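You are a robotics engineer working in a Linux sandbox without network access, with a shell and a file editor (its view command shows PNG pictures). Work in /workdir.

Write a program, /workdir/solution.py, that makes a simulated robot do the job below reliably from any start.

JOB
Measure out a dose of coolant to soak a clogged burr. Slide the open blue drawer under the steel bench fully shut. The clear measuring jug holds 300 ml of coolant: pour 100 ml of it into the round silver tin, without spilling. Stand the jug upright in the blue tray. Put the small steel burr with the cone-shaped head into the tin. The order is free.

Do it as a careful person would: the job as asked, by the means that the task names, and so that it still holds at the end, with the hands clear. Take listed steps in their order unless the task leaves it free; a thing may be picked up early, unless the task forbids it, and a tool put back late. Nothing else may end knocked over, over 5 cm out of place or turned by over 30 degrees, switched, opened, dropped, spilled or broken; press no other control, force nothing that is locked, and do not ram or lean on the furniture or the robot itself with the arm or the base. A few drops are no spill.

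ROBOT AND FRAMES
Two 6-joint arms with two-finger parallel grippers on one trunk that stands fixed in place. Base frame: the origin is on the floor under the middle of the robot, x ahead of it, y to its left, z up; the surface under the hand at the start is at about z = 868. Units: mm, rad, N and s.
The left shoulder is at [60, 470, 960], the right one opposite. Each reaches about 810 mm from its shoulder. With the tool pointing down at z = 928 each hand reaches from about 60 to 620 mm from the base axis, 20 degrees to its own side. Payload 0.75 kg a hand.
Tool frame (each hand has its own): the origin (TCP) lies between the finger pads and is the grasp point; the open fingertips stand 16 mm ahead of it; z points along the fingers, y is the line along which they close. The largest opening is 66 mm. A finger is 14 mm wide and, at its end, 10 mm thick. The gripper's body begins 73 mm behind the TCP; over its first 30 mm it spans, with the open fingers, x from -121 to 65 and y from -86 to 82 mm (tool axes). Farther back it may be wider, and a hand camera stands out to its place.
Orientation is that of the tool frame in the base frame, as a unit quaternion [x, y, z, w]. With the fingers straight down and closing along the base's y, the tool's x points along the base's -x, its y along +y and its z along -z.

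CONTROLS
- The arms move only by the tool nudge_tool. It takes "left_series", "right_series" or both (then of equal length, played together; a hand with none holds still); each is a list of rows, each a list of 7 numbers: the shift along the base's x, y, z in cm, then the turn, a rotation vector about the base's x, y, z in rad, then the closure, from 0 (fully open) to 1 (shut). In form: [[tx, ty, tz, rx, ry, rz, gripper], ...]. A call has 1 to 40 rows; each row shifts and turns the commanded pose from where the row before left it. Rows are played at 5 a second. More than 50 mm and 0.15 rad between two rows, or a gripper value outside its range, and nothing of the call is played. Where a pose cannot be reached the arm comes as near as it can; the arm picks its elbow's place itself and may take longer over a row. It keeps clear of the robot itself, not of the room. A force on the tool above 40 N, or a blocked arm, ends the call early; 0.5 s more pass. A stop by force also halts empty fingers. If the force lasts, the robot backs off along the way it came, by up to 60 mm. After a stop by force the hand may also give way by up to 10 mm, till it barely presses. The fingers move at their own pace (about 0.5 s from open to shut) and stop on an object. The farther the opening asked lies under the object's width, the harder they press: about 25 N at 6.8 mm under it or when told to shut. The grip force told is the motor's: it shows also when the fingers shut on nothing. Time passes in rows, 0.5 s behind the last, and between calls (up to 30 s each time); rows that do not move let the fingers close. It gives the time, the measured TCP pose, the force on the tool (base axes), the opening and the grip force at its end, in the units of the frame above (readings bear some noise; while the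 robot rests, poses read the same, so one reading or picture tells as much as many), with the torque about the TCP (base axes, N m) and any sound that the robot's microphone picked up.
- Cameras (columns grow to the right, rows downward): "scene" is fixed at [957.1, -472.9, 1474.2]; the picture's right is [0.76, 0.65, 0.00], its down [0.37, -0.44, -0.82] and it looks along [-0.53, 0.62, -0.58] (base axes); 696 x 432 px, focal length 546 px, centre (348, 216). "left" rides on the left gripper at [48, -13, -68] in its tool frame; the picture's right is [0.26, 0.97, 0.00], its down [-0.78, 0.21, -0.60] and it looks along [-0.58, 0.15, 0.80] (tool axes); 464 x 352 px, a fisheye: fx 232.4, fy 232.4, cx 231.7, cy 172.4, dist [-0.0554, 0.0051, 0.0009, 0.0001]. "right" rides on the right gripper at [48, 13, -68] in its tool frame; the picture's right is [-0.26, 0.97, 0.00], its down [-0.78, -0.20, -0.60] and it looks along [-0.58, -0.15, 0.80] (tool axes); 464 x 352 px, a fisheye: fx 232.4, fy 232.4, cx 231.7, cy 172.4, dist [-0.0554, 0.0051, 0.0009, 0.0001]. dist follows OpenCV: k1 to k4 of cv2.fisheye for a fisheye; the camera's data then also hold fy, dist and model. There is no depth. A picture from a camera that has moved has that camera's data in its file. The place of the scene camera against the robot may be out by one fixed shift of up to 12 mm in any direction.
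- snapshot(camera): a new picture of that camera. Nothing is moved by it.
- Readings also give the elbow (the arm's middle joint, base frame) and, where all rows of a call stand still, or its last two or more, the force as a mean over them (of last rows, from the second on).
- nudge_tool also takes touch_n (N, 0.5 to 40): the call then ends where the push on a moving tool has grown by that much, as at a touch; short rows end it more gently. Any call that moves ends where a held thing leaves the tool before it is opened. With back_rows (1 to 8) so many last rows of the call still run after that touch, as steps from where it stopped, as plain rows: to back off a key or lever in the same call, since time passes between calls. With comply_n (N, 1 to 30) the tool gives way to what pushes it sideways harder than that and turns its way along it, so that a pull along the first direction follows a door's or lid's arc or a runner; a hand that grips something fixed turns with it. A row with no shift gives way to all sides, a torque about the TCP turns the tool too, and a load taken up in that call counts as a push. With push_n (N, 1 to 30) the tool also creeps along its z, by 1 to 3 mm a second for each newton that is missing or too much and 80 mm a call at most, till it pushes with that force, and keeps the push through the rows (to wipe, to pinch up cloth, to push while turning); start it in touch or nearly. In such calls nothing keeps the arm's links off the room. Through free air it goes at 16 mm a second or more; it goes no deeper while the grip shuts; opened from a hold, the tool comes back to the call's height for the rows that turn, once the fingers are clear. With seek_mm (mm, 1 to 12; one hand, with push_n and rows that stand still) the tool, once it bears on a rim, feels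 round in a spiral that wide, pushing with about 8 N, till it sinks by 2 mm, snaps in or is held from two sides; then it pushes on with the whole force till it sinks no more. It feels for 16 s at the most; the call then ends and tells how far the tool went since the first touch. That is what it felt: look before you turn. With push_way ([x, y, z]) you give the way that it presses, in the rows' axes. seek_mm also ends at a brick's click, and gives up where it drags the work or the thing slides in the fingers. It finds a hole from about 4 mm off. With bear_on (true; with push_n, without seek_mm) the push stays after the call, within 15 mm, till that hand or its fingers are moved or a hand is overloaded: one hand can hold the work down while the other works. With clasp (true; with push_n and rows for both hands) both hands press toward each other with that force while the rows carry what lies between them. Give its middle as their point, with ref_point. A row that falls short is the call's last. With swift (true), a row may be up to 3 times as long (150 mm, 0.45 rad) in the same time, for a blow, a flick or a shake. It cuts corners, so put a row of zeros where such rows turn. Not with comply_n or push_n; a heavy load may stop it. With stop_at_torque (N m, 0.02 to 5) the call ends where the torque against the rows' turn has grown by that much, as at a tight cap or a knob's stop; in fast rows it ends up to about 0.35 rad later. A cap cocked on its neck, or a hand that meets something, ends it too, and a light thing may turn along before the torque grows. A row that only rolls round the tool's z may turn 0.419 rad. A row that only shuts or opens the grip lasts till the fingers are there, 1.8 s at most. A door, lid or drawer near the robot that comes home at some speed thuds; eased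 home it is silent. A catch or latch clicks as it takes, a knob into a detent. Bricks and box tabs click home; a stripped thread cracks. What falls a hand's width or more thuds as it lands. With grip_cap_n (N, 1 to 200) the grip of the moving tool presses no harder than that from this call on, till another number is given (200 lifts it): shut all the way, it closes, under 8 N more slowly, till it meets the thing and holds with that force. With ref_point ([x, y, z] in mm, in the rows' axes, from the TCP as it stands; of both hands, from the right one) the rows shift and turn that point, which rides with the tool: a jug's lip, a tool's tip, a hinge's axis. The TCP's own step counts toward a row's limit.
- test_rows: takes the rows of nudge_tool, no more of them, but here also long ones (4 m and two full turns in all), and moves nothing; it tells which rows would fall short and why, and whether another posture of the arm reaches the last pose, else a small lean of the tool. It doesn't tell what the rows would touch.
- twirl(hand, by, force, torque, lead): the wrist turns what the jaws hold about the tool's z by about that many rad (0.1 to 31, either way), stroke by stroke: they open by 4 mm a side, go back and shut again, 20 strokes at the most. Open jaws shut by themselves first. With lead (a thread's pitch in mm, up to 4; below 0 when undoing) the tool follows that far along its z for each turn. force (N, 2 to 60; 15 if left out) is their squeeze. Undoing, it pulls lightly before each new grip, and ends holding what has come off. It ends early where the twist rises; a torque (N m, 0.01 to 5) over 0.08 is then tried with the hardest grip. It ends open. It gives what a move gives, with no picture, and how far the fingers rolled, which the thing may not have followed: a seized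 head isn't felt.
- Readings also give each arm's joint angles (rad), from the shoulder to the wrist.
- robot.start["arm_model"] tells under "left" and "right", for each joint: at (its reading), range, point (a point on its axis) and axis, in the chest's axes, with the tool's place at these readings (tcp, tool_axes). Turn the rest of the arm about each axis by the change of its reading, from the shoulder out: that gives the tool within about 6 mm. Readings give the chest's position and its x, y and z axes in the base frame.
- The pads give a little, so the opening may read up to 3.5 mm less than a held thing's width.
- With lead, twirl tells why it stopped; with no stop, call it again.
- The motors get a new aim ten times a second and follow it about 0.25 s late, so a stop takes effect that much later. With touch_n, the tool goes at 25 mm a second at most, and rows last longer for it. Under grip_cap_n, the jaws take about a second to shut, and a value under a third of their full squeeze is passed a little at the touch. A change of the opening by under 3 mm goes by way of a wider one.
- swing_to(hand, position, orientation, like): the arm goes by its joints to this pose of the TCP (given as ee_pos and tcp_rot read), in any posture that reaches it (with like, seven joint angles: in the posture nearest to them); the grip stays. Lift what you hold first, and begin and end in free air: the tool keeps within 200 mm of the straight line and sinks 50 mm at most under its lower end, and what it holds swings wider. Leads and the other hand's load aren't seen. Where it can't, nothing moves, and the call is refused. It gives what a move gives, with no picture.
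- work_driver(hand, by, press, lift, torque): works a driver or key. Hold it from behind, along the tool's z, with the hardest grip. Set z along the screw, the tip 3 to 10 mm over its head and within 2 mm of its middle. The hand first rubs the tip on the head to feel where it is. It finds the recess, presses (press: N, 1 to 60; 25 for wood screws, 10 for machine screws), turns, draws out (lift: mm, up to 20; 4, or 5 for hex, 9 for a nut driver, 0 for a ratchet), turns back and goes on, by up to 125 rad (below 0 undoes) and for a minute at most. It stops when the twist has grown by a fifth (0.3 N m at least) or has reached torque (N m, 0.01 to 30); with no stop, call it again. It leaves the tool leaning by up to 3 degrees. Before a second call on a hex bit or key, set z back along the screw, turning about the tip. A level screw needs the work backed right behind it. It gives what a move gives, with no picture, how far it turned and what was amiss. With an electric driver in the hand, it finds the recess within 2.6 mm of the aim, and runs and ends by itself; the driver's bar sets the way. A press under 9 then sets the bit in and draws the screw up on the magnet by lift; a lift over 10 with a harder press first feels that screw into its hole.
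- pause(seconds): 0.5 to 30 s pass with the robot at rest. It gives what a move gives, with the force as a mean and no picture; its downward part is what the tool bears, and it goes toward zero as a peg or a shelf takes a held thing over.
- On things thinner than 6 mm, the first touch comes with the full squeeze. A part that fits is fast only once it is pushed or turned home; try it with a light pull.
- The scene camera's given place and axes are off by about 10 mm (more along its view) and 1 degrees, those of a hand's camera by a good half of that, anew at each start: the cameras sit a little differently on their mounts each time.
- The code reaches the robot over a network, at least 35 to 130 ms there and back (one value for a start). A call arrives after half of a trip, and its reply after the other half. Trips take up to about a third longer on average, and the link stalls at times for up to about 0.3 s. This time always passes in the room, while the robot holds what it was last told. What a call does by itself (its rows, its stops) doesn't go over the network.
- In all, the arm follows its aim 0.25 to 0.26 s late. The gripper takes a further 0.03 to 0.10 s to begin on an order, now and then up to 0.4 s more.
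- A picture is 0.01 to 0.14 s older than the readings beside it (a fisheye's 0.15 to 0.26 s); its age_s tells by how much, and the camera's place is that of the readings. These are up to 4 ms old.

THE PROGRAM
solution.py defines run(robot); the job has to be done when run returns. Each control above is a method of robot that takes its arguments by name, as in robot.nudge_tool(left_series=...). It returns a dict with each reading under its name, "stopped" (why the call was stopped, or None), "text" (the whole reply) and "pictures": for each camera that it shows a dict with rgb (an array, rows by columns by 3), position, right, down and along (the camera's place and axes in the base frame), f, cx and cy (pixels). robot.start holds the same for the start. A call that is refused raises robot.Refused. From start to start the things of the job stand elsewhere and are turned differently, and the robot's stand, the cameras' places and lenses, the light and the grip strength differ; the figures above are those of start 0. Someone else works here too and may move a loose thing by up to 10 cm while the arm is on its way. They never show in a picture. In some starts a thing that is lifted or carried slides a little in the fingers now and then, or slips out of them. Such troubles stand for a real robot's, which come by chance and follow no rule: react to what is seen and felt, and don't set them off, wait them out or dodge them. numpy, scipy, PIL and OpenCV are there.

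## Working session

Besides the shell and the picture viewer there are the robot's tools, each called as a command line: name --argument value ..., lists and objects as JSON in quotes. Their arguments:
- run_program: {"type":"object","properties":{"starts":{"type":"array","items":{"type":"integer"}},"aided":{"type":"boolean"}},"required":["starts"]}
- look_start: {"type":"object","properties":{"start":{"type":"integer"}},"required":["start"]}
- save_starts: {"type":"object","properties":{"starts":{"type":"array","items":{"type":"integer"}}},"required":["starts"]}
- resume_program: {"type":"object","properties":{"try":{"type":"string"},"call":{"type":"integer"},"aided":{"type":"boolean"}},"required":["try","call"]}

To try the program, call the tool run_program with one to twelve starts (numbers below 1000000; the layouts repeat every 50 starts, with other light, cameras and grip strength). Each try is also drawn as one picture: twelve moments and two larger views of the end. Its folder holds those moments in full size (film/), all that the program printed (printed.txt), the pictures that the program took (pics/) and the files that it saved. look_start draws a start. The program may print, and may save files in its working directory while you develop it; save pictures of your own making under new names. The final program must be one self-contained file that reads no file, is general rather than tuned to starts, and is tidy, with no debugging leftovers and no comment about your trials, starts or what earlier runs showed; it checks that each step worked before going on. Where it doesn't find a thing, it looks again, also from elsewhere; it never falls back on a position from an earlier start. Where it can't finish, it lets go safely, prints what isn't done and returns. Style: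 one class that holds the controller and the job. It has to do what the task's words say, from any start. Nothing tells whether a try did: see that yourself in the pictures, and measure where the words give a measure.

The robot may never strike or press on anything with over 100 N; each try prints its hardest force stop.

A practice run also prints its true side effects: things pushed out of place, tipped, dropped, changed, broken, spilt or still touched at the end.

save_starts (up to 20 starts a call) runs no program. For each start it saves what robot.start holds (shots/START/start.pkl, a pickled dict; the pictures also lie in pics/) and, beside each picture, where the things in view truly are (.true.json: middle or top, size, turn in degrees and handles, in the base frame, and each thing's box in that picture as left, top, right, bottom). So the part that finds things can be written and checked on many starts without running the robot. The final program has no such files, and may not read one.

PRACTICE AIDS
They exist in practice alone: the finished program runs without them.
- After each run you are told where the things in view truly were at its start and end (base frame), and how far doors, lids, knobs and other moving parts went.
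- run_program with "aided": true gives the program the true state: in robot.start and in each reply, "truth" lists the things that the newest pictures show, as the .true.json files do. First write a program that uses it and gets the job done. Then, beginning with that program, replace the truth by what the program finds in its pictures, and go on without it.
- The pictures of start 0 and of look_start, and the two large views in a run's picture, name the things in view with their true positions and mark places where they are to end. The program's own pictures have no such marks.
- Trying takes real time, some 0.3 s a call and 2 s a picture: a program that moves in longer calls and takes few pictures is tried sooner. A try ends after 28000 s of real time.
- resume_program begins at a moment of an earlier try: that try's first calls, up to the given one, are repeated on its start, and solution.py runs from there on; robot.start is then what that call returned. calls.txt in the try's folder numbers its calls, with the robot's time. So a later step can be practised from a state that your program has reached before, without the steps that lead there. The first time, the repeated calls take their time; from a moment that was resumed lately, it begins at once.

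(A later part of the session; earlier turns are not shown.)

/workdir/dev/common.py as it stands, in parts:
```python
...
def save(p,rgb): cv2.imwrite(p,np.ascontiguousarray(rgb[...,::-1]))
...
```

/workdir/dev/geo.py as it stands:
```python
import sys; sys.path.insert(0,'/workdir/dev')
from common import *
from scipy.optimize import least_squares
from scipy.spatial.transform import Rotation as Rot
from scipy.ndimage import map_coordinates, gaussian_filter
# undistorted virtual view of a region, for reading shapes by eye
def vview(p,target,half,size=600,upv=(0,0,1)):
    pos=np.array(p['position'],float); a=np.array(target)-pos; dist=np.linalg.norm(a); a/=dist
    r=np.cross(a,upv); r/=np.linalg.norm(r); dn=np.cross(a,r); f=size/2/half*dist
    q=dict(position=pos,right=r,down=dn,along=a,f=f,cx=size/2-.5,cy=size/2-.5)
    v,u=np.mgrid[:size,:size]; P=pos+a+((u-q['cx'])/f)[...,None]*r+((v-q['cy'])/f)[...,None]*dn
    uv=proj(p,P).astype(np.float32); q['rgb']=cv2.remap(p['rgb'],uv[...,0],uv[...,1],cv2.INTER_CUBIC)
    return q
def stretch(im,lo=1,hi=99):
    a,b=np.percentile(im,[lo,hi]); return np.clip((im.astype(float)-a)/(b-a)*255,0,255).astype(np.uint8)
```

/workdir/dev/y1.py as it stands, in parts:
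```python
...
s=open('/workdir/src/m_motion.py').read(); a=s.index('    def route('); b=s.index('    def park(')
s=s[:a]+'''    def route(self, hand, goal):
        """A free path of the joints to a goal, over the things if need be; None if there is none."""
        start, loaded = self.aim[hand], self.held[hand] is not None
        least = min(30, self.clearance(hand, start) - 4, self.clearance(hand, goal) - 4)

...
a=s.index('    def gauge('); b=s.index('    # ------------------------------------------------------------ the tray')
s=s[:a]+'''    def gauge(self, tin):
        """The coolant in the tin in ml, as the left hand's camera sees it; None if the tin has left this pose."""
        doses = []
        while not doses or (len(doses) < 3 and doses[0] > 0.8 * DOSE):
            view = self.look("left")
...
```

```bash
cd /workdir; cat src/p_jug.py
```

```text
    # ------------------------------------------------------------ planning for the jug

    def weight(self):
        return JUG_WEIGHT - self.poured / 100

    def hold_at(self, hand, grip, q):
        """The hold that a hand has on the standing jug at these joint angles: one to lift it, or else to slide it."""
        hold, tool = Hold(hand, grip, grip.held, self.weight()), forward(hand, q)
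        if grip is HANDLE and q[2] > STRETCHED and burden(hold, q) < BURDEN:
            return hold
        return Hold(hand, grip, compose(invert(tool), upright(compose(tool, grip.held))), 0)

    def access(self, hand, grip, tool):
        """How freely a hand gets to this pose at the standing jug and away again; not above zero if it cannot."""
        path = [inverse(hand, tool)]
        path = path if path[0] is None else way_in(hand, grip, tool)
        least = min(*map(leeway, path), 0.3)
        if least <= 0:
            return least
        return min(least, *(self.room(arm_balls(hand, q, grip.opening), ("jug",)) / 80 for q in (*path[:2], path[-1])))

    def ease(self, hand, tool):
        """As access to the handle, but the shoulder has to lift the jug too; from about 0.1 on the arm carries it freely."""
        access, hold = self.access(hand, HANDLE, tool), Hold(hand, HANDLE, HANDLE.held, self.weight())
        return access if access <= 0 else min(access, 0.08 + (BURDEN - burden(hold, inverse(hand, tool))) / 5)

    def room_on_bench(self, place):
        return min(self.room(placed(JUG_BALLS, place), ("jug", "bench")), place[0][0] - self.where["bench"][0][0] - 52)

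    def room_in_tray(self, place):
        if "tray" not in self.where:
            return -1.0
        balls = placed(JUG_BALLS[JUG_BALLS[:, 2] < 50], compose(invert(self.where["tray"]), place))
        return ([195, 120] - np.abs(balls[:, :2]) - balls[:, 3:]).min()

    def rated(self, taker, places):
        """Those of these places that are free, the best first for a hand to take the jug by its handle there."""
        rated = []
        for place in places:
            room, toward = self.room_on_bench(place), SHOULDER[taker] - place[0]
            if room > 25:
                ease = self.ease(taker, compose(place, HANDLE.tool))
                merit = ease if ease > 0.12 else -0.3 - max(np.linalg.norm(toward) - 560, 0) / 300
                askew = abs(wrap(bearing(place[1][:, 0]) - bearing(toward)))
                deep = max(place[0][0] - self.where["bench"][0][0] - STRIP, 0)
                rated.append((merit + min(room, 70) / 250 - askew / 10 - deep / 200, place))
        return sorted(rated, key=lambda pair: -pair[0])

    def bench_places(self, taker):
        spots = (np.array([x, y, BENCH]) for x in self.where["bench"][0][0] + np.arange(80, STRIP + 20, 30) for y in range(-260, 221, 30))
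        return self.rated(taker, ((spot, about_z(yaw)) for spot in spots for yaw in TURNS[::6]
                                  if np.linalg.norm(SHOULDER[taker] - spot) < 700))

    def swung_places(self, hold, start, taker):
        """The rated places to which a stretched arm can slide the jug, by its waist and wrist alone."""
        tools = (swung(hold.hand, forward(hold.hand, start), 0, rad(waist), rad(yaw))
                 for waist, yaw in product(range(-33, 34, 3), range(-170, 171, 10)))
        return self.rated(taker, (compose(tool, hold.held) for tool in tools if leeway(inverse(hold.hand, tool)) > 0))

    def courses(self, hold, start, goal):
        """Swings of the held jug that keep it over the bench: the tool's poses, the room and the jug's place at each."""
        for out, waist in product((0, -35, 35, -70) if start[2] > STRETCHED else (0,), (0, 0.05, -0.05, 0.11, -0.11)):
            poses = swing(hold.hand, forward(hold.hand, start), goal, [out, waist, 0])
            jugs = [compose(pose, hold.held) for pose in poses]
            places = np.array([jug[0] for jug in jugs]) - self.where["bench"][0]
            if places[:, 0].min() > min(places[0, 0] - 5, places[-1, 0] - 5, 50):
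                yield poses, np.array([self.room(np.vstack([placed(GRIPPER, pose), placed(JUG_BALLS, jug)]), ("jug", "bench"))
                                       for pose, jug in zip(poses, jugs)]), places

    def ways_to_carry(self, hold, start, place):
        """Ways from these joint angles to a place, in legs and with their merits: low beside the things, high over them."""
        for poses, rooms, places in self.courses(hold, start, shifted(compose(place, invert(hold.held)), LIFT * UP)):
            tight = rooms < np.clip(min(rooms[0], rooms[-1]) - 3, 5, 20)
            legs, cost = [], len(poses) / 10 + np.clip(40 - rooms, 0, 30).sum() / 30 + max(places[:, 0].max() - STRIP - 100, 0) / 5
            for high, steps in groupby(range(len(poses) - 1), lambda k: tight[k] or tight[k + 1]):
                steps = list(steps)
                path = [inverse(hold.hand, shifted(pose, high * (OVER - LIFT) * UP)) for pose in poses[steps[0]:steps[-1] + 2]]
                legs += [path[:1], *(path[k:k + 2] for k in range(1, len(path), 2))] if high else [path[:1], path[1:]]
                cost += high * len(steps) / 2
            path = [start, *(q for leg in legs for q in leg)]
            if all(q is not None for q in path) and np.abs(np.diff(path, axis=0)).max() < 1.2:
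                strain = max(max(burden(hold, q) - BURDEN, 4 * (STRETCHED - q[2])) for q in path[1:])
                if strain < 0.4:
                    yield -(cost + 20 * max(strain + 0.4, 0)) / 100, legs

    def ways_to_slide(self, hold, start, place):
        """Ways to slide the jug to a place, with their merits; among the things farther back it keeps to its own lane."""
        for poses, rooms, places in self.courses(hold, start, compose(place, invert(hold.held))):
            depth, aside = places[:, 0], np.abs(places[:, 1] - places[0, 1])
            astray = np.minimum(depth - STRIP - 15, aside - 30 - 0.6 * (depth[0] - depth)).max()
            path = trace(hold.hand, poses, start) if astray < 0 and rooms.min() > min(rooms[0] - 3, 15) else None
            if path is not None and min(q[2] for q in path) > min(start[2], STRETCHED) - 0.02:
                yield -(len(poses) + np.clip(40 - rooms, 0, 30).sum() / 5) / 300, path

    def best_stand(self, hold, start, places, tries):
        """The merit and the place of the best of some rated places that the jug, held so, can be brought to."""
        def handy(place):
            tool = compose(place, invert(hold.held))
            return self.ease(hold.hand, tool) if hold.weight else self.access(hold.hand, hold.grip, tool)

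        eases = ((merit, handy(place), place) for merit, place in places)
        stands = islice(((merit + ease, place) for merit, ease, place in eases if ease > (0.1 if hold.weight else 0)), 10 * tries)
        now, ways = compose(forward(hold.hand, start), hold.held)[0], self.ways_to_carry if hold.weight else self.ways_to_slide
        stands = sorted(stands, key=lambda pair: np.linalg.norm(pair[1][0] - now) / 2000 - pair[0])
        brought = ((merit + max((way[0] for way in ways(hold, start, place)), default=-99), place) for merit, place in stands)
        return max(islice((pair for pair in brought if pair[0] > -9), tries), key=lambda pair: pair[0], default=(-99, None))

    def best_grip(self, taker):
        """The hand and the grip to take the jug with: the taker's at the handle, or one that brings it there."""
        def misses(tool):
            return sum(np.linalg.norm(wrist - wrist_of(tool)) < 45 for wrist in self.missed)

        tool = compose(self.where["jug"], HANDLE.tool)
        if self.ease(taker, tool) > 0.1 and misses(tool) < 2:
            return taker, HANDLE
        grips, places, best = [], self.bench_places(taker), (-9, None)
        for hand, grip in product(HANDS, GRIPS):
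            tool = compose(self.where["jug"], grip.tool)
            access, q = self.access(hand, grip, tool), inverse(hand, tool)
            if access > 0.005:
                slack = np.interp(np.degrees(q[2]), [26, 40, 54, 64], [-0.7, -0.3, 0, 0.1])
                grips.append((grip.firmness + slack + min(access, 0.1) - 0.15 * misses(tool), self.hold_at(hand, grip, q), q))
        for merit, hold, q in sorted(grips, key=lambda entry: -entry[0]):
            if merit + 0.35 > best[0]:
                stand, _ = self.best_stand(hold, q, places if q[2] > STRETCHED else self.swung_places(hold, q, taker), 2)
                best = max(best, (merit + stand / 2, (hold.hand, hold.grip)), key=lambda pair: pair[0])
        return best_of([best], -9, "the jug is out of reach")

    # ------------------------------------------------------------ handling the jug

    def see_hold(self):
        """Learn how the jug now hangs in the fingers and tell whether it has slid; raise if it is lost or nearly so."""
        hand, grip, last = self.hold[:3]
        if not grip.widths[0] < self.width(hand) < grip.widths[1]:
            self.release(upright(compose(self.pose(hand), last)))
            raise RuntimeError("the fingers have not got the jug")
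        if not self.hold.weight:
            return False
        for _ in range(2):
            view, (position, axes) = self.look(hand), self.pose(hand)
            view.update(eye=(view["eye"] - position) @ axes, axes=view["axes"] @ axes)
            seen, score = find_held(view, grip.held, last)
            if score > 0.33:
                break
        else:
            jug = compose((position, axes), last)
            seen = compose(invert((position, axes)), (upright(jug)[0], jug[1]))
        feet = project(view, np.array([pose[0] + 49 * pose[1][:, 0] for pose in (seen, last)]))
        slid = np.linalg.norm(feet[0] - feet[1]) > 1.5
        self.hold = self.hold._replace(held=seen if slid else last)
        if score <= 0.33 or invert(seen)[0][2] > grip.tool[0][2] + 20 or np.linalg.norm(turn_of(seen[1].T @ grip.held[1])) > 0.3:
            raise RuntimeError("the jug has slid far in the fingers")
        return slid

    def last_look(self, hand):
        """The jug's pose as a hand sees it from close by; None if it is not where it was."""
        jug, level = self.where["jug"], level_of(FULL - self.poured)
        seen, score = fit(self.look(hand), lambda eye: jug_outline(eye, level), jug,
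                          np.array([10, 10, 4, 0.03, 0.03, 0.08]), (10, 6, 4, 3, 2, 1.5))
        return seen if score > 0.3 and np.linalg.norm(seen[0] - jug[0]) < 20 else None

    def take_jug(self, hand, grip):
        """Shut the fingers on the jug, unless it has been moved meanwhile."""
        tool = compose(self.where["jug"], grip.tool)
        self.missed.append(wrist_of(tool))
        self.travel(hand, way_in(hand, grip, tool)[0])
        self.settle(hand)
        seen = self.last_look(hand)
        path = [None] if seen is None else way_in(hand, grip, (compose(seen, grip.tool)[0], tool[1]))
        if min(map(leeway, path)) < 0:
            self.forget("jug")
            return
        self.set_grip(hand, grip.opening)
        for q in path[1 if grip.nod else 2:]:
            self.reach(hand, q, 30 if q is path[-1] else 60)
            self.settle(hand, 2.5, 2)
        self.set_grip(hand, 0)
        self.hold = self.hold_at(hand, grip, self.aim[hand])
        self.see_hold()
        self.missed.pop()

    def release(self, place):
        """Open the fingers and draw them back from the jug, which stands about at this place."""
        hand, grip = self.hold[:2]
        self.hold, self.where["jug"] = None, upright(place)
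        self.forget("jug")
        self.ease_off(hand)
        self.set_grip(hand, grip.opening)
        for q in way_in(hand, grip, forward(hand, self.aim[hand]))[-2:0:-1]:
            if q is not None:
                self.reach(hand, q, 50)
        self.set_grip(hand, 66)

    def carry(self, place):
        """Carry the jug to hang upright over a place, and see after each leg of the way that it is still held well."""
        hand = self.hold.hand
        for _ in range(8):
            for leg in best_of(self.ways_to_carry(self.hold, self.aim[hand], place), -9, "there is no free way for the jug"):
                heavy = max(burden(self.hold, q) for q in (self.aim[hand], *leg)) > BURDEN - 0.6
                stopped = self.follow(hand, leg, 35 if heavy or len(leg) == 1 else 60, learn=False)
                if self.see_hold() or stopped:
                    break
            else:
                return
        raise RuntimeError("the jug could not be carried")

    def put_jug(self, place):
        """Lower the jug onto the place under it, and let go once that bears it."""
        hand, tool = self.hold.hand, compose(place, invert(self.hold.held))
        height = min(14, self.pose(hand)[0][2] - tool[0][2])
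        self.move(hand, shifted(tool, height * UP), 30, learn=False)
        self.feel(hand, -UP, 100, 6, 20)
        self.release(place)

    def stand_down(self):
        """Stand the jug at the nearest free place."""
        hand, tool = self.hold.hand, forward(self.hold.hand, self.aim[self.hold.hand])
        below = upright(compose(tool, self.hold.held))
        if not self.hold.weight:
            return self.release(below)
        shifts = (far * heading(way) for far in range(0, 200, 20) for way in TURNS[::15])
        shift = next((shift for shift in shifts if leeway(inverse(hand, shifted(tool, shift))) > 0.06
                      and max(room(shifted(below, shift)) for room in (self.room_on_bench, self.room_in_tray)) > 12), 0 * UP)
        self.move(hand, shifted(tool, shift), 40, learn=False)
        return self.put_jug(shifted(below, shift))

    def stand_for(self, taker):
        """Stand the jug on the bench where this hand can lift it by the handle, or nearer to that."""
        hold, hand = self.hold, self.hold.hand
        self.park(OTHER[hand])
        start = self.aim[hand]
        places = self.bench_places(taker) if hold.weight or start[2] > STRETCHED else self.swung_places(hold, start, taker)
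        place = best_of([self.best_stand(hold, start, places, 8)], -9, "there is no free place for the jug")
        if hold.weight:
            self.carry(place)
            self.put_jug(place)
        else:
            self.follow(hand, best_of(self.ways_to_slide(hold, start, place), -9, "there is no free way for the jug"), 40, learn=False)
            self.stand_down()

    def fetch(self, taker):
        """Get the jug into this hand, by its handle, shifting it on the bench first as often as that takes."""
        for _ in range(8):
            self.park(OTHER[taker])
            self.locate(taker, ("jug", "tin"))
            hand, grip = self.best_grip(taker)
            self.park(OTHER[hand])
            self.take_jug(hand, grip)
            if self.holds_jug(taker) and self.hold.weight:
                return
            if self.hold:
                self.stand_for(taker)
        raise RuntimeError("could not get hold of the jug")

    # ------------------------------------------------------------ pouring

    def tipped(self, way, roll, tilt):
        """The right arm's joints for a tilt of the jug over the tin."""
        return inverse("right", compose(pouring(self.where["tin"][0], way, roll, tilt), invert(self.hold.held)))

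    def ways_to_pour(self):
        tin = self.where["tin"][0]
        for aside, roll in product(rad(np.arange(40, 111, 5)), rad(np.arange(0, 25, 4))):
            way = bearing(tin - SHOULDER["right"]) + aside
            path = [self.tipped(way, roll, tilt) for tilt in (0, 20, 40, 50, 60, 70)]
            least = min(map(leeway, path))
            if least > 0.04:
                room = min(self.room(self.balls("right", q), ("jug", "bench")) for q in path)
                footing = self.room_on_bench(upright(pouring(tin, way, roll, 0)))
                if room > 8:
                    yield (6 * min(least, 0.11) + min(room, 25) / 100 + min(footing, 15) / 200
                           - 2 * roll ** 2 - abs(aside - rad(70)) / 8), (way, roll)

    def tip(self, way, roll, start, end, speed):
        path = [self.tipped(way, roll, tilt) for tilt in np.linspace(start, end, int(abs(end - start) / 4) + 3)[1:]]
        if min(map(leeway, path)) < 0 or self.follow("right", path, speed, learn=False):
            raise RuntimeError("the arm could not tilt the jug")

    def gauge(self, tin):
        """The coolant in the tin in ml, as the left hand's camera sees it; None if the tin has left this pose."""
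        doses = []
        while not doses or (len(doses) < 3 and doses[0] > 0.8 * DOSE):
            view = self.look("left")
            seen, score = fit(view, tin_outline, tin, np.array([3, 3, 3, 0.01, 0.01, 1e-3]), (3, 2, 1.5, 1.2))
            if score < 0.4:
                return None
            doses.append(dose_in(view, seen))
        return np.median(doses)

    def instalments(self, way, roll, tin):
        """Tilt a little farther each time, reading the tin in between, when the jug is tilted back and the coolant at rest."""
        rest, peak = 44, self.peak + 4 * roll
        try:
            self.tip(way, roll, 0, rest, 60)
            self.settle("right", 3, 2)
            self.see_hold()
            while self.poured < DOSE - 3.5 and peak < 72 and self.gauge(tin) is not None:
                self.tip(way, roll, rest, peak - 4, 40)
                self.tip(way, roll, peak - 4, peak, 20)
                self.call("pause", seconds=2.5)
                rest, self.peak = peak - 6, max(self.peak, peak - 4 * roll - 3.5)
                self.tip(way, roll, peak, rest, 30)
                self.call("pause", seconds=1.5)
                dose = self.gauge(tin)
                if dose is None:
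                    break
                flowing, self.poured = dose > self.poured + 3, dose
                peak += -1.5 if self.see_hold() else np.clip((DOSE - dose - 5 * flowing) / 27, 0 if flowing else 0.25, 2.2)
        finally:
            if self.hold:
                self.hold = self.hold._replace(weight=self.weight())
                self.tip(way, roll, rest - 4, 0, 60)

    def pour_dose(self):
        self.fetch("right")
        for _ in range(5):
            tin = self.where["tin"][0]
            way, roll = best_of(self.ways_to_pour(), -1, "the jug cannot be brought over the tin")
            self.park("left")
            self.carry(upright(pouring(tin, way, roll, 0)))
            view = self.view_of("left", tin + 60 * UP, 25, 38, 280, self.tipped(way, roll, 70))
            if not self.spot("left", view, "tin"):
                self.locate("left", ("tin",))
                continue
            seen = self.search(view, "tin", 30)
            dose = None if seen is None else self.gauge(seen)
            if dose is None or np.linalg.norm(self.where["tin"][0] - tin) > 15:
                continue
            self.poured = dose
            if self.poured < DOSE - 3.5:
                self.instalments(way, roll, seen)
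            if self.poured >= DOSE - 3.5:
                return
        raise RuntimeError(f"the tin holds only about {self.poured:.0f} ml")

    # ------------------------------------------------------------ the tray

    def tray_places(self):
        """Places well inside the tray, the best first for the hand that holds the jug."""
        places = []
        for x, y, yaw in product(range(-120, 121, 20), range(-40, 41, 20), TURNS[::5]):
            place = compose(self.where["tray"], (np.array([x, y, TRAY_FLOOR]), about_z(yaw)))
            room = self.room_in_tray(place)
            if room > 15:
                places.append((min(room, 60) / 150 - np.hypot(x, y) / 2000, place))
        return sorted(places, key=lambda pair: -pair[0])

    def jug_in_tray(self):
        self.park("right")
        self.locate("left", ("jug",))
        self.locate_tray()
        x, y, _ = compose(invert(self.where["tray"]), self.where["jug"])[0]
        return abs(x) < 155 and abs(y) < 80

    def carry_to_tray(self):
        """Carry the jug over the tray, and on after it if it has been moved; give the place for the jug."""
        for _ in range(3):
            place = best_of([self.best_stand(self.hold, self.aim["left"], self.tray_places(), 12)], -9, "the tray is out of reach")
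            self.carry(place)
            tray = self.tray_from_scene()
            if tray is None or np.linalg.norm(tray[0] - self.where["tray"][0]) < 30:
                return place
            self.where["tray"] = tray
        raise RuntimeError("the tray does not stay in its place")

    def stow_jug(self):
        if self.hold:
            self.stand_for("left")
        for _ in range(3):
            if self.jug_in_tray():
                return
            self.fetch("left")
            self.put_jug(self.carry_to_tray())
        raise RuntimeError("the jug does not stand in the tray")
```

```bash
cd /workdir; cat dev/dbg.py dev/p5.py dev/p7.py dev/tr.sh dev/ed.py; ls runs | tail -30
```

```text
# ======================= development only =======================
import pickle, time, traceback
np.set_printoptions(precision=1,suppress=True,linewidth=200)
class Dbg(Job):
    def __init__(s,robot):
        s.log=[]; s.T={}; s.mlog=[]; s.tag=''
        for t in robot.start.get('truth') or []: s.T[t['name']]=t
        super().__init__(robot); s.ncall=0
    def call(s,control,**a):
        r=super().call(control,**a); s.ncall=getattr(s,'ncall',0)+1
        for t in r.get('truth') or []: s.T[t['name']]=t
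        if r.get('stopped'): print('STOPPED',s.ncall,control,r['stopped'])
        snd=[l for l in r.get('text','').split('\n') if 'sound' in l or 'heard' in l or 'short' in l]
        if snd: print('TEXT',s.ncall,snd)
        if control=='snapshot':
            s.log.append(dict(pic=r['pictures'][a['camera']],cam=a['camera'],tag=s.tag,n=s.ncall,T=dict(s.T),mount=dict(s.mount),way={h:w.copy() for h,w in s.way.items()},hold=s.hold and (s.hold.hand,s.hold.held,s.hold.grip.held),where=dict(s.where),read={k:v for k,v in s.state.items() if k.startswith(('left_','right_','time'))}))
        return r
    def follow(s,hand,path,*a,**k):
        b=s.bias[hand].copy(); q0=s.joints(hand); r=super().follow(hand,path,*a,**k)
        s.mlog.append(dict(hand=hand,aim=s.aim[hand].copy(),q0=q0,q=s.joints(hand),cmd=inverse(hand,s.sent[hand]),way=s.way[hand].copy(),load=(s.hold.held,s.hold.weight) if s.holds_jug(hand) else (None,0.),bias=b,tag=s.tag,n=s.ncall))
        return r
    def dump(s):
        pickle.dump(s.log,open('log.pkl','wb')); pickle.dump(s.mlog,open('mlog.pkl','wb'))
    def snap(s,c): return s.call('snapshot',camera=c)['pictures'][c]
    def rep(s,h,tag=''):
        p,R=s.pose(h); pc,Rc=forward(h,s.aim[h])
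        print(f"{tag:8s} n={s.ncall} p={p.round()} e={(p-pc).round()} r={np.degrees(turn_of(R@Rc.T))} w={s.width(h)} q={np.degrees(s.joints(h)).round(0)}")
    def true_jug(s,show=True):
        j=s.T['measuring jug']; y=rad(j['yaw']); c=np.array(j['centre'])-13*heading(y); c[2]=880
        if show: print('     JUG',j['centre'],'yaw',j['yaw'],'tilt',j['tilt'],j['foot_top_z'][0],j['handles'][0],{k:v for k,v in j.items() if k not in('name','centre','yaw','tilt','foot_top_z','handles','size','box')})
        return c,y
def run(robot):
    d=Dbg(robot)
    try: experiment(d)
    except Exception: traceback.print_exc(file=__import__('sys').stdout)
    d.dump()
def terr(d,tag):
    try:
        J,y=d.true_jug(False); N=np.array(d.T['offcut tin']['centre'])-25*UP; r=d.T['raw tray']; w=d.where
        d.say(tag,'jug',w['jug'][0]-J,'%.0f'%np.degrees(wrap(bearing(w['jug'][1][:,0])-y)),'tin',w['tin'][0]-N,'tray',(w['tray'][0]-r['top'])[:2],'%.0f'%np.degrees(wrap(2*bearing(w['tray'][1][:,0])-2*rad(r['yaw']))/2),'off',np.degrees(d.offset['left']),np.degrees(d.offset['right']))
    except KeyError as e: d.say(tag,'off',np.degrees(d.offset['left']),np.degrees(d.offset['right']),{k:v[0].round() for k,v in d.where.items()})
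def fmt(a):
    if isinstance(a,Grip): return 'grip%s%.0f/%d'%('h' if a.at_handle else 'r',np.degrees(np.arccos(-a.tool[1][2,2])),[k for k,g in enumerate(GRIPS) if g is a][0])
    if isinstance(a,tuple) and len(a)==2 and isinstance(a[1],np.ndarray) and a[1].shape==(3,3): return '(%s yaw%.0f tilt%.1f)'%(a[0].round(),np.degrees(bearing(a[1][:,0])),np.degrees(np.arccos(np.clip(a[1][2,2],-1,1))))
    if isinstance(a,(tuple,list)): return '['+','.join(fmt(x) for x in a)+']'
    if isinstance(a,dict): return 'view'
    if isinstance(a,(float,np.floating)): return '%.2f'%a
    return str(a)
def experiment(d):
    out=open('trace.txt','w')
    def say(*a): print('%3d %5.1f'%(d.ncall,d.state['time']),*a,file=out,flush=True)
    d.say=say
    def tj():
        j=d.T.get('measuring jug'); return '' if not j else 'TRUE %s y%s t%s f%s'%(j['centre'],j['yaw'],j['tilt'],j['foot_top_z'][0])
    def hook(name,after=None,pre=False):
        f=getattr(d,name)
        def g(*a,**k):
            if pre: say('>',name,fmt(a)); d.tag=name
            try: r=f(*a,**k)
            except RuntimeError as e: say('!',name,e,after(*a) if after else ''); raise
            say('<',name,fmt(a) if not pre else '','->',fmt(r),after(*a) if after else ''); return r
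        setattr(d,name,g)
    def st(h,*a):
        p,R=d.pose(h); pc,Rc=forward(h,d.aim[h]); return f"p={p.round()} e={(p-pc).round()} r={np.degrees(turn_of(R@Rc.T))} w={d.width(h)} F={d.state[h+'_force']}"
    def hold(*a):
        H=d.hold
        if H is None: return tj()
        j=compose(d.pose(H.hand),H.held)
        return f"sc={d.sc:.2f} slid d={invert(H.held)[0]-invert(H.grip.held)[0]} r={np.degrees(turn_of(H.held[1].T@H.grip.held[1]))} est {compose(j,(np.array([13,0,72.5]),np.eye(3)))[0].round()} {fmt(j)} w={d.width(H.hand)} b={burden(H,d.aim[H.hand]):.1f}{'' if H.weight else '~'} q3={np.degrees(d.aim[H.hand][2]):.0f} F={d.state[H.hand+'_force']} "+tj()
    d.sc=0; fh=find_held
    def fh2(*a):
        r=fh(*a); d.sc=r[1]; return r
    globals()['find_held']=fh2
    for n in ('shut_drawer','put_burr','pour_dose','stow_jug','let_go','take_burr','drop_burr','push_drawer','instalments','stand_for','stand_down','carry','recover'): hook(n,pre=True)
    hook('survey',lambda:terr(d,'survey'),True); hook('locate',lambda *a:terr(d,'locate')); hook('locate_tray',lambda *a:terr(d,'tray'))
    hook('take_jug',hold,True); hook('put_jug',hold,True); hook('see_hold',hold); hook('release',lambda *a:tj())
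    hook('move',st); hook('reach',lambda h,*a:st(h)+' q3=%.0f'%np.degrees(d.aim[h][2])); hook('set_grip',st); hook('gauge',hold)
    for n in ('see_drawer','burr_in','burr_lies_in_tin','best_grip','spot','jug_in_tray','last_look','tray_from_scene','tip'): hook(n)
    fo=d.follow
    def follow(h,path,*a,**k):
        if not(d.holds_jug(h) and not d.hold.weight) or len(path)<3: return fo(h,path,*a,**k)
        r=fo(h,path,*a,**k); d.call('snapshot',camera='scene'); say('SLID',len(path),r and r[:25],st(h),hold()); return r
    d.follow=follow
    t0=time.time(); job(d)
    tr=open('trace.txt').read().split('\n'); print(len(tr),'trace lines; calls',d.ncall,'pics',len(d.log),'real %.0f s'%(time.time()-t0))
def job(d): d.work()
def job(d):
    d.survey(); d.see_drawer(np.array([330,180,DRAWER_TOP])); d.say('edge',d.where['bench'][0])
    d.attempt('fetch',lambda:d.fetch('right'),2)
#!/bin/sh
# usage: tr.sh run  -> compact jug trace
awk '/> pour_dose/{p=1} p' /workdir/runs/$1/trace.txt | grep -v '< spot\|< move\|< set_grip\|< reach\|< tip\|< release\|< locate_tray\|< locate \|< carry\|< stand_for' | sed 's/slid d=//; s/-> //; s/see_hold  */sh /; s/\. / /g; s/\.\]/]/g; s/\.0,/,/g; s/\.0\]/]/g; s/  */ /g; s/([^(]*yaw\(-*[0-9]*\) tilt\([0-9.]*\)) w=/y\1 t\2 w=/' | cut -c1-${2:-200}
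def sub(p,a,b):
    p='/workdir/src/'+p; s=open(p).read(); assert s.count(a)==1,(p,a,s.count(a)); open(p,'w').write(s.replace(a,b))
def redef(p,name,new,indent='    '):
    """replace the def `name` (up to next def / comment rule at the same indent) by new text"""
    import re
    p='/workdir/src/'+p; s=open(p).read()
    m=re.search(r'^%sdef %s\(.*?(?=^\n+%s(def |# ---|[A-Z])|\Z)'%(indent,name,indent),s,re.S|re.M); assert m,name
    open(p,'w').write(s[:m.start()]+new.lstrip('\n')+s[m.end():])
022_start55
022_start7
023_start1
023_start10
023_start7
023_start9
024_start0
024_start13
024_start19
024_start2
024_start24
024_start3
024_start36
024_start37
024_start4
024_start5
024_start57
024_start6
025_start0
025_start10
025_start13
025_start19
025_start2
025_start24
025_start3
025_start36
025_start37
025_start4
025_start6
025_start9
```

```bash
cd /workdir; for s in 6 19; do echo == $s; grep -E 'SLID|take_jug|best_grip|last_look|release|!|see_hold|put_jug' runs/025_start$s/trace.txt | sed 's/\. / /g; s/\.\]/]/g; s/  */ /g' | cut -c1-260; done; ls runs/025_start6
```

```text
== 6
 26 52.5 < best_grip [right] -> [right,gripr60/114] 
 27 56.1 > take_jug [right,gripr60/114]
 33 62.5 < last_look [right] -> ([655 -37 880] yaw-4 tilt0.2) 
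 40 79.0 < see_hold [] -> False sc=0.00 slid d=[ 0 0 -0.1] r=[-0 0 -0] est [668 -33 955] ([654 -30 883] yaw-8 tilt0.9) w=13.5 b=11.1~ q3=40 F=[0.8, 0.1, 6.8] TRUE [659.0, -42.0, 953.0] y-5.0 t1 f879.0
 40 79.0 < take_jug -> None sc=0.00 slid d=[ 0 0 -0.1] r=[-0 0 -0] est [668 -33 955] ([654 -30 883] yaw-8 tilt0.9) w=13.5 b=11.1~ q3=40 F=[0.8, 0.1, 6.8] TRUE [659.0, -42.0, 953.0] y-5.0 t1 f879.0
 43 88.5 SLID 12 None p=[ 482 -19 1027] e=[ 2 -5 5] r=[ 0.2 0 -0.5] w=5.8 F=[5.7, 4.7, 2.5] sc=0.00 slid d=[ 0 0 -0.1] r=[-0 0 -0] est [502 27 957] ([492 36 885] yaw-42 tilt0.2) w=5.8 b=10.5~ q3=40 F=[5.7, 4.7, 2.5] TRUE [507.0, 16.0, 956.0] y-52.0 t4 f877.0
 49 97.7 < release [([490 40 880] yaw-41 tilt0.0)] -> None TRUE [510.0, 14.0, 952.0] y-51.0 t0 f880.0
 52 104.0 < best_grip [right] -> [left,gripr45/21] 
 53 113.7 > take_jug [left,gripr45/21]
 56 119.0 < last_look [left] -> ([503 35 879] yaw-52 tilt0.2) 
 67 132.4 < see_hold [] -> False sc=0.00 slid d=[-0 -0 -1.2] r=[ 0 -0 -0] est [511 20 955] ([502 28 882] yaw-49 tilt1.5) w=8.0 b=9.3~ q3=67 F=[-8.0, 11.5, -0.1] TRUE [528.0, 14.0, 953.0] y-37.0 t1 f879.0
 67 132.4 < take_jug -> None sc=0.00 slid d=[-0 -0 -1.2] r=[ 0 -0 -0] est [511 20 955] ([502 28 882] yaw-49 tilt1.5) w=8.0 b=9.3~ q3=67 F=[-8.0, 11.5, -0.1] TRUE [528.0, 14.0, 953.0] y-37.0 t1 f879.0
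 71 147.7 SLID 9 None p=[ 527 64 1014] e=[1 4 9] r=[-0.2 -0.5 0.8] w=5.7 F=[-16.4, 15.2, 3.8] sc=0.00 slid d=[-0 -0 -1.2] r=[ 0 -0 -0] est [470 31 961] ([474 43 889] yaw-107 tilt0.6) w=5.7 b=9.2~ q3=74 F=[-16.4, 15.2, 3.8] TRUE [486.0, 5.0, 959.0] y-95.0 t7 f8
 77 155.2 < release [([472 40 880] yaw-108 tilt0.0)] -> None TRUE [494.0, -7.0, 952.0] y-99.0 t0 f880.0
 80 162.6 < best_grip [right] -> [right,griph50/0] 
 81 167.0 > take_jug [right,griph50/0]
 83 171.7 < last_look [right] -> ([501 14 880] yaw-99 tilt0.4) 
 89 178.3 ! see_hold the jug has slid far in the fingers sc=0.27 slid d=[0 0 0] r=[0 0 0] est [501 11 953] ([504 24 881] yaw-98 tilt0.3) w=21.5 b=11.9 q3=78 F=[-13.0, -9.3, -0.2] TRUE [497.0, 6.0, 953.0] y-98.0 t0 f880.0
 89 178.3 ! take_jug the jug has slid far in the fingers sc=0.27 slid d=[0 0 0] r=[0 0 0] est [501 11 953] ([504 24 881] yaw-98 tilt0.3) w=21.5 b=11.9 q3=78 F=[-13.0, -9.3, -0.2] TRUE [497.0, 6.0, 953.0] y-98.0 t0 f880.0
 92 182.1 > put_jug [([521 33 880] yaw-98 tilt0.0)]
100 191.5 < release [([521 33 880] yaw-98 tilt0.0)] -> None TRUE [519.0, 17.0, 952.0] y-99.0 t0 f880.0
100 191.5 < put_jug -> None TRUE [519.0, 17.0, 952.0] y-99.0 t0 f880.0
103 197.6 < best_grip [right] -> [left,gripr45/39] 
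104 204.2 > take_jug [left,gripr45/39]
106 208.4 < last_look [left] -> ([521 33 879] yaw-94 tilt2.5) 
112 217.5 < see_hold [] -> False sc=0.27 slid d=[-0 -0 0.1] r=[-0 0 -0] est [528 18 953] ([531 31 881] yaw-98 tilt0.6) w=14.2 b=9.7~ q3=65 F=[-15.1, 15.8, 0.9] TRUE [522.0, 4.0, 953.0] y-104.0 t0 f880.0
112 217.5 < take_jug -> None sc=0.27 slid d=[-0 -0 0.1] r=[-0 0 -0] est [528 18 953] ([531 31 881] yaw-98 tilt0.6) w=14.2 b=9.7~ q3=65 F=[-15.1, 15.8, 0.9] TRUE [522.0, 4.0, 953.0] y-104.0 t0 f880.0
115 222.4 SLID 6 None p=[ 430 10 1010] e=[6 2 4] r=[ 0.2 -1.6 -0.5] w=12.5 F=[14.9, -13.3, 5.0] sc=0.27 slid d=[-0 -0 0.1] r=[-0 0 -0] est [476 30 958] ([482 42 886] yaw-108 tilt1.6) w=12.5 b=8.6~ q3=81 F=[14.9, -13.3, 5.0] TRUE [468.0, 14.0, 955.0] y-115.0 t2
121 229.9 < release [([472 40 880] yaw-108 tilt0.0)] -> None TRUE [463.0, 15.0, 952.0] y-118.0 t0 f880.0
124 237.5 < best_grip [right] -> [right,griph50/0] 
125 238.5 > take_jug [right,griph50/0]
128 244.1 < last_look [right] -> ([476 37 882] yaw-118 tilt0.6) 
133 250.9 < see_hold [] -> False sc=0.50 slid d=[0 0 0] r=[0 0 0] est [473 34 955] ([479 45 882] yaw-118 tilt0.2) w=21.7 b=11.3 q3=92 F=[-10.6, -11.4, 0.5] TRUE [470.0, 28.0, 953.0] y-118.0 t0 f880.0
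133 250.9 < take_jug -> None sc=0.50 slid d=[0 0 0] r=[0 0 0] est [473 34 955] ([479 45 882] yaw-118 tilt0.2) w=21.7 b=11.3 q3=92 F=[-10.6, -11.4, 0.5] TRUE [470.0, 28.0, 953.0] y-118.0 t0 f880.0
== 19
 28 55.3 < best_grip [right] -> [right,gripr60/103] 
 29 57.7 > take_jug [right,gripr60/103]
 31 62.0 < last_look [right] -> ([642 -12 879] yaw-90 tilt0.9) 
 38 79.0 < see_hold [] -> False sc=0.00 slid d=[-0 -0 -1.3] r=[-0 0 -0] est [644 -23 956] ([645 -10 883] yaw-90 tilt0.9) w=8.0 b=11.2~ q3=39 F=[-14.6, -10.3, 2.4] TRUE [643.0, -32.0, 953.0] y-92.0 t0 f880.0
 38 79.0 < take_jug -> None sc=0.00 slid d=[-0 -0 -1.3] r=[-0 0 -0] est [644 -23 956] ([645 -10 883] yaw-90 tilt0.9) w=8.0 b=11.2~ q3=39 F=[-14.6, -10.3, 2.4] TRUE [643.0, -32.0, 953.0] y-92.0 t0 f880.0
 42 96.0 SLID 14 None p=[ 439 41 1026] e=[ 2 -2 5] r=[-0.3 -0.7 -0.1] w=5.0 F=[-2.2, -12.2, -2.0] sc=0.00 slid d=[-0 -0 -1.3] r=[-0 0 -0] est [418 -21 958] ([430 -14 885] yaw-150 tilt0.8) w=5.0 b=10.6~ q3=39 F=[-2.2, -12.2, -2.0] TRUE [429.0, -29.0, 954.0] y-1
 48 105.2 < release [([426 -12 880] yaw-150 tilt0.0)] -> None TRUE [431.0, -29.0, 952.0] y-140.0 t0 f880.0
 51 111.3 < best_grip [right] -> [right,griph50/0] 
 52 112.9 > take_jug [right,griph50/0]
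 54 117.0 < last_look [right] -> ([441 -16 879] yaw-140 tilt1.0) 
 59 123.6 < see_hold [] -> True sc=0.61 slid d=[ 3.1 -1 2.4] r=[-0.3 -0.4 0.2] est [441 -16 950] ([451 -8 878] yaw-140 tilt0.5) w=22.0 b=9.8 q3=108 F=[-8.4, -11.5, 2.4] TRUE [439.0, -22.0, 952.0] y-139.0 t0 f880.0
 59 123.6 < take_jug -> None sc=0.61 slid d=[ 3.1 -1 2.4] r=[-0.3 -0.4 0.2] est [441 -16 950] ([451 -8 878] yaw-140 tilt0.5) w=22.0 b=9.8 q3=108 F=[-8.4, -11.5, 2.4] TRUE [439.0, -22.0, 952.0] y-139.0 t0 f880.0
calls.txt
film
film.png
log.pkl
mlog.pkl
pics
printed.txt
solution.py
trace.txt
```

```bash
cd /workdir; ls runs/025_start6/pics | tr '\n' ' '; cat runs/025_start6/printed.txt | tail -20; ls dev; cat dev/vis.py
```

```text
000_left.json 000_left.png 000_right.json 000_right.png 000_scene.json 000_scene.png 006_right.json 006_right.png 009_right.json 009_right.png 011_right.json 011_right.png 015_left.json 015_left.png 018_left.json 018_left.png 020_left.json 020_left.png 023_left.json 023_left.png 025_left.json 025_left.png 026_scene.json 026_scene.png 028_left.json 028_left.png 032_right.json 032_right.png 041_right.json 041_right.png 054_scene.json 054_scene.png 065_right.json 065_right.png 070_left.json 070_left.png 088_scene.json 088_scene.png 098_right.json 098_right.png 102_right.json 102_right.png 107_right.json 107_right.png 108_right.json 108_right.png 124_right.json 124_right.png 128_left.json 128_left.png 138_scene.json 138_scene.png 148_right.json 148_right.png 152_right.json 152_right.png 158_right.json 158_right.png Trouble in trying to fetch: the jug has slid far in the fingers
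144 trace lines; calls 133 pics 26 real 253 s
a.png
b.png
b1.py
boxfit.py
build.sh
c1.pkl
c1.py
c2.pkl
c2.py
c3.py
c4.pkl
c4.py
c5.py
c6.py
c7.py
c8.py
c9.py
common.py
dbg.py
e2.py
e3.py
e4.py
e5.py
e6.py
e7.py
e8.py
ed.py
f1.py
fake.py
g1.py
g2.py
g3.py
g4.py
g5.py
g6.py
geo.py
jug.png
kin.py
l1.py
l2.py
lib0.py
ll.py
m0.png
m1.png
m2.png
m3.png
m4.png
m5.png
m6.png
mounts.pkl
p1.py
p2.py
p3.py
p4.py
p5.py
p6.py
p7.py
plan0.py
r1.py
slides.py
src_019
src_024
t1.py
t10.py
t11.py
t2.py
t3.py
t4.py
t5.py
t6.py
t7.py
t8.py
t9.py
tin.png
tr.sh
v1.py
v2.py
v3.py
vis.py
x1.py
x10.py
x11.py
x12.py
x13.py
x14.py
x15.py
x2.py
x3.py
x4.py
x5.py
x6.py
x7.py
x8.py
x9.py
y1.py
y2.py
y3.py
y4.py
z1.py
import sys; sys.path.insert(0,'/workdir/dev')
from geo import *
import os
for f in ['a_base','b_shapes','c_vision','d_outlines','e_find','f_grips']:
    if os.path.exists(f'/workdir/src/{f}.py'): exec(open(f'/workdir/src/{f}.py').read())
np.set_printoptions(precision=1,suppress=True,linewidth=200)
def show(view,outline,pose,half=110,size=330,centre=None,col=(255,0,0),txt=''):
    P,T=outline((view['eye']-pose[0])@pose[1]); P=pose[0]+P@pose[1].T
    p=dict(view); p['position']=view['eye']; p['right'],p['down'],p['along']=view['axes']
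    v=vview(p,P.mean(0) if centre is None else centre,half,size); im=np.ascontiguousarray(v['rgb'])
    draw(im,proj(v,P),1,col,True); cv2.putText(im,txt,(3,14),0,0.45,(255,255,0),1,cv2.LINE_AA); return im
def tool_of(read,h): return np.array(read[h+'_ee_pos'],float),Rotation.from_quat(read[h+'_tcp_rot']).as_matrix()
def hand_view(pic,read,h,err):
    v=make_view(pic); v['eye']=v['eye']+err@v['axes']; cover_fingers(v,tool_of(read,h),read[h+'_grip_width']); return v
_ME={}
def mount(s,h):
    fn='/workdir/dev/mounts.pkl'
    if not _ME and os.path.exists(fn): _ME.update(pickle.load(open(fn,'rb')))
    if (s,h) not in _ME:
        d,T=load(s); _ME[s,h]=mount_error(make_view(d['pictures'][h]),tool_of(d,h))[0]; pickle.dump(_ME,open(fn,'wb'))
    return _ME[s,h]
def start_view(s,c):
    d,T=load(s)
    return (make_view(d['pictures'][c]) if c=='scene' else hand_view(d['pictures'][c],d,c,mount(s,c))),T
def true_jug(T):
    j=T['measuring jug']; y=rad(j['yaw']); c=np.array(j['centre'],float)-13*heading(y); c[2]=j['foot_top_z'][0]; return c,about_z(y)
def true_tin(T): return np.array(T['offcut tin']['centre'],float)-25*UP,np.eye(3)
def seek(v,outline,pose,span=60,step=4):
    P,Tn=(p@pose[1].T for p in outline((v['eye']-pose[0])@pose[1])); g=np.mgrid[-span:span+1:step,-span:span+1:step,0:1].reshape(3,-1).T
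    sc=agreement(blur(v['edges'],1.5),*across(v,pose[0]+g[:,None]+P,Tn)).mean(1); return pose[0]+g[sc.argmax()],pose[1]
```

```bash
cd /workdir; python -c "
from PIL import Image
ims=[Image.open('runs/025_start6/pics/%s.png'%n) for n in ('102_right','107_right','158_right')]+[Image.open('runs/025_start6/pics/088_scene.png').resize((464,288))]
o=Image.new('RGB',(464*2,352*2))
for k,i in enumerate(ims): o.paste(i,(464*(k%2),352*(k//2)))
o=o.resize((1392,1056)); o.save('dev/a.png')"
```

```text
(no output)
```

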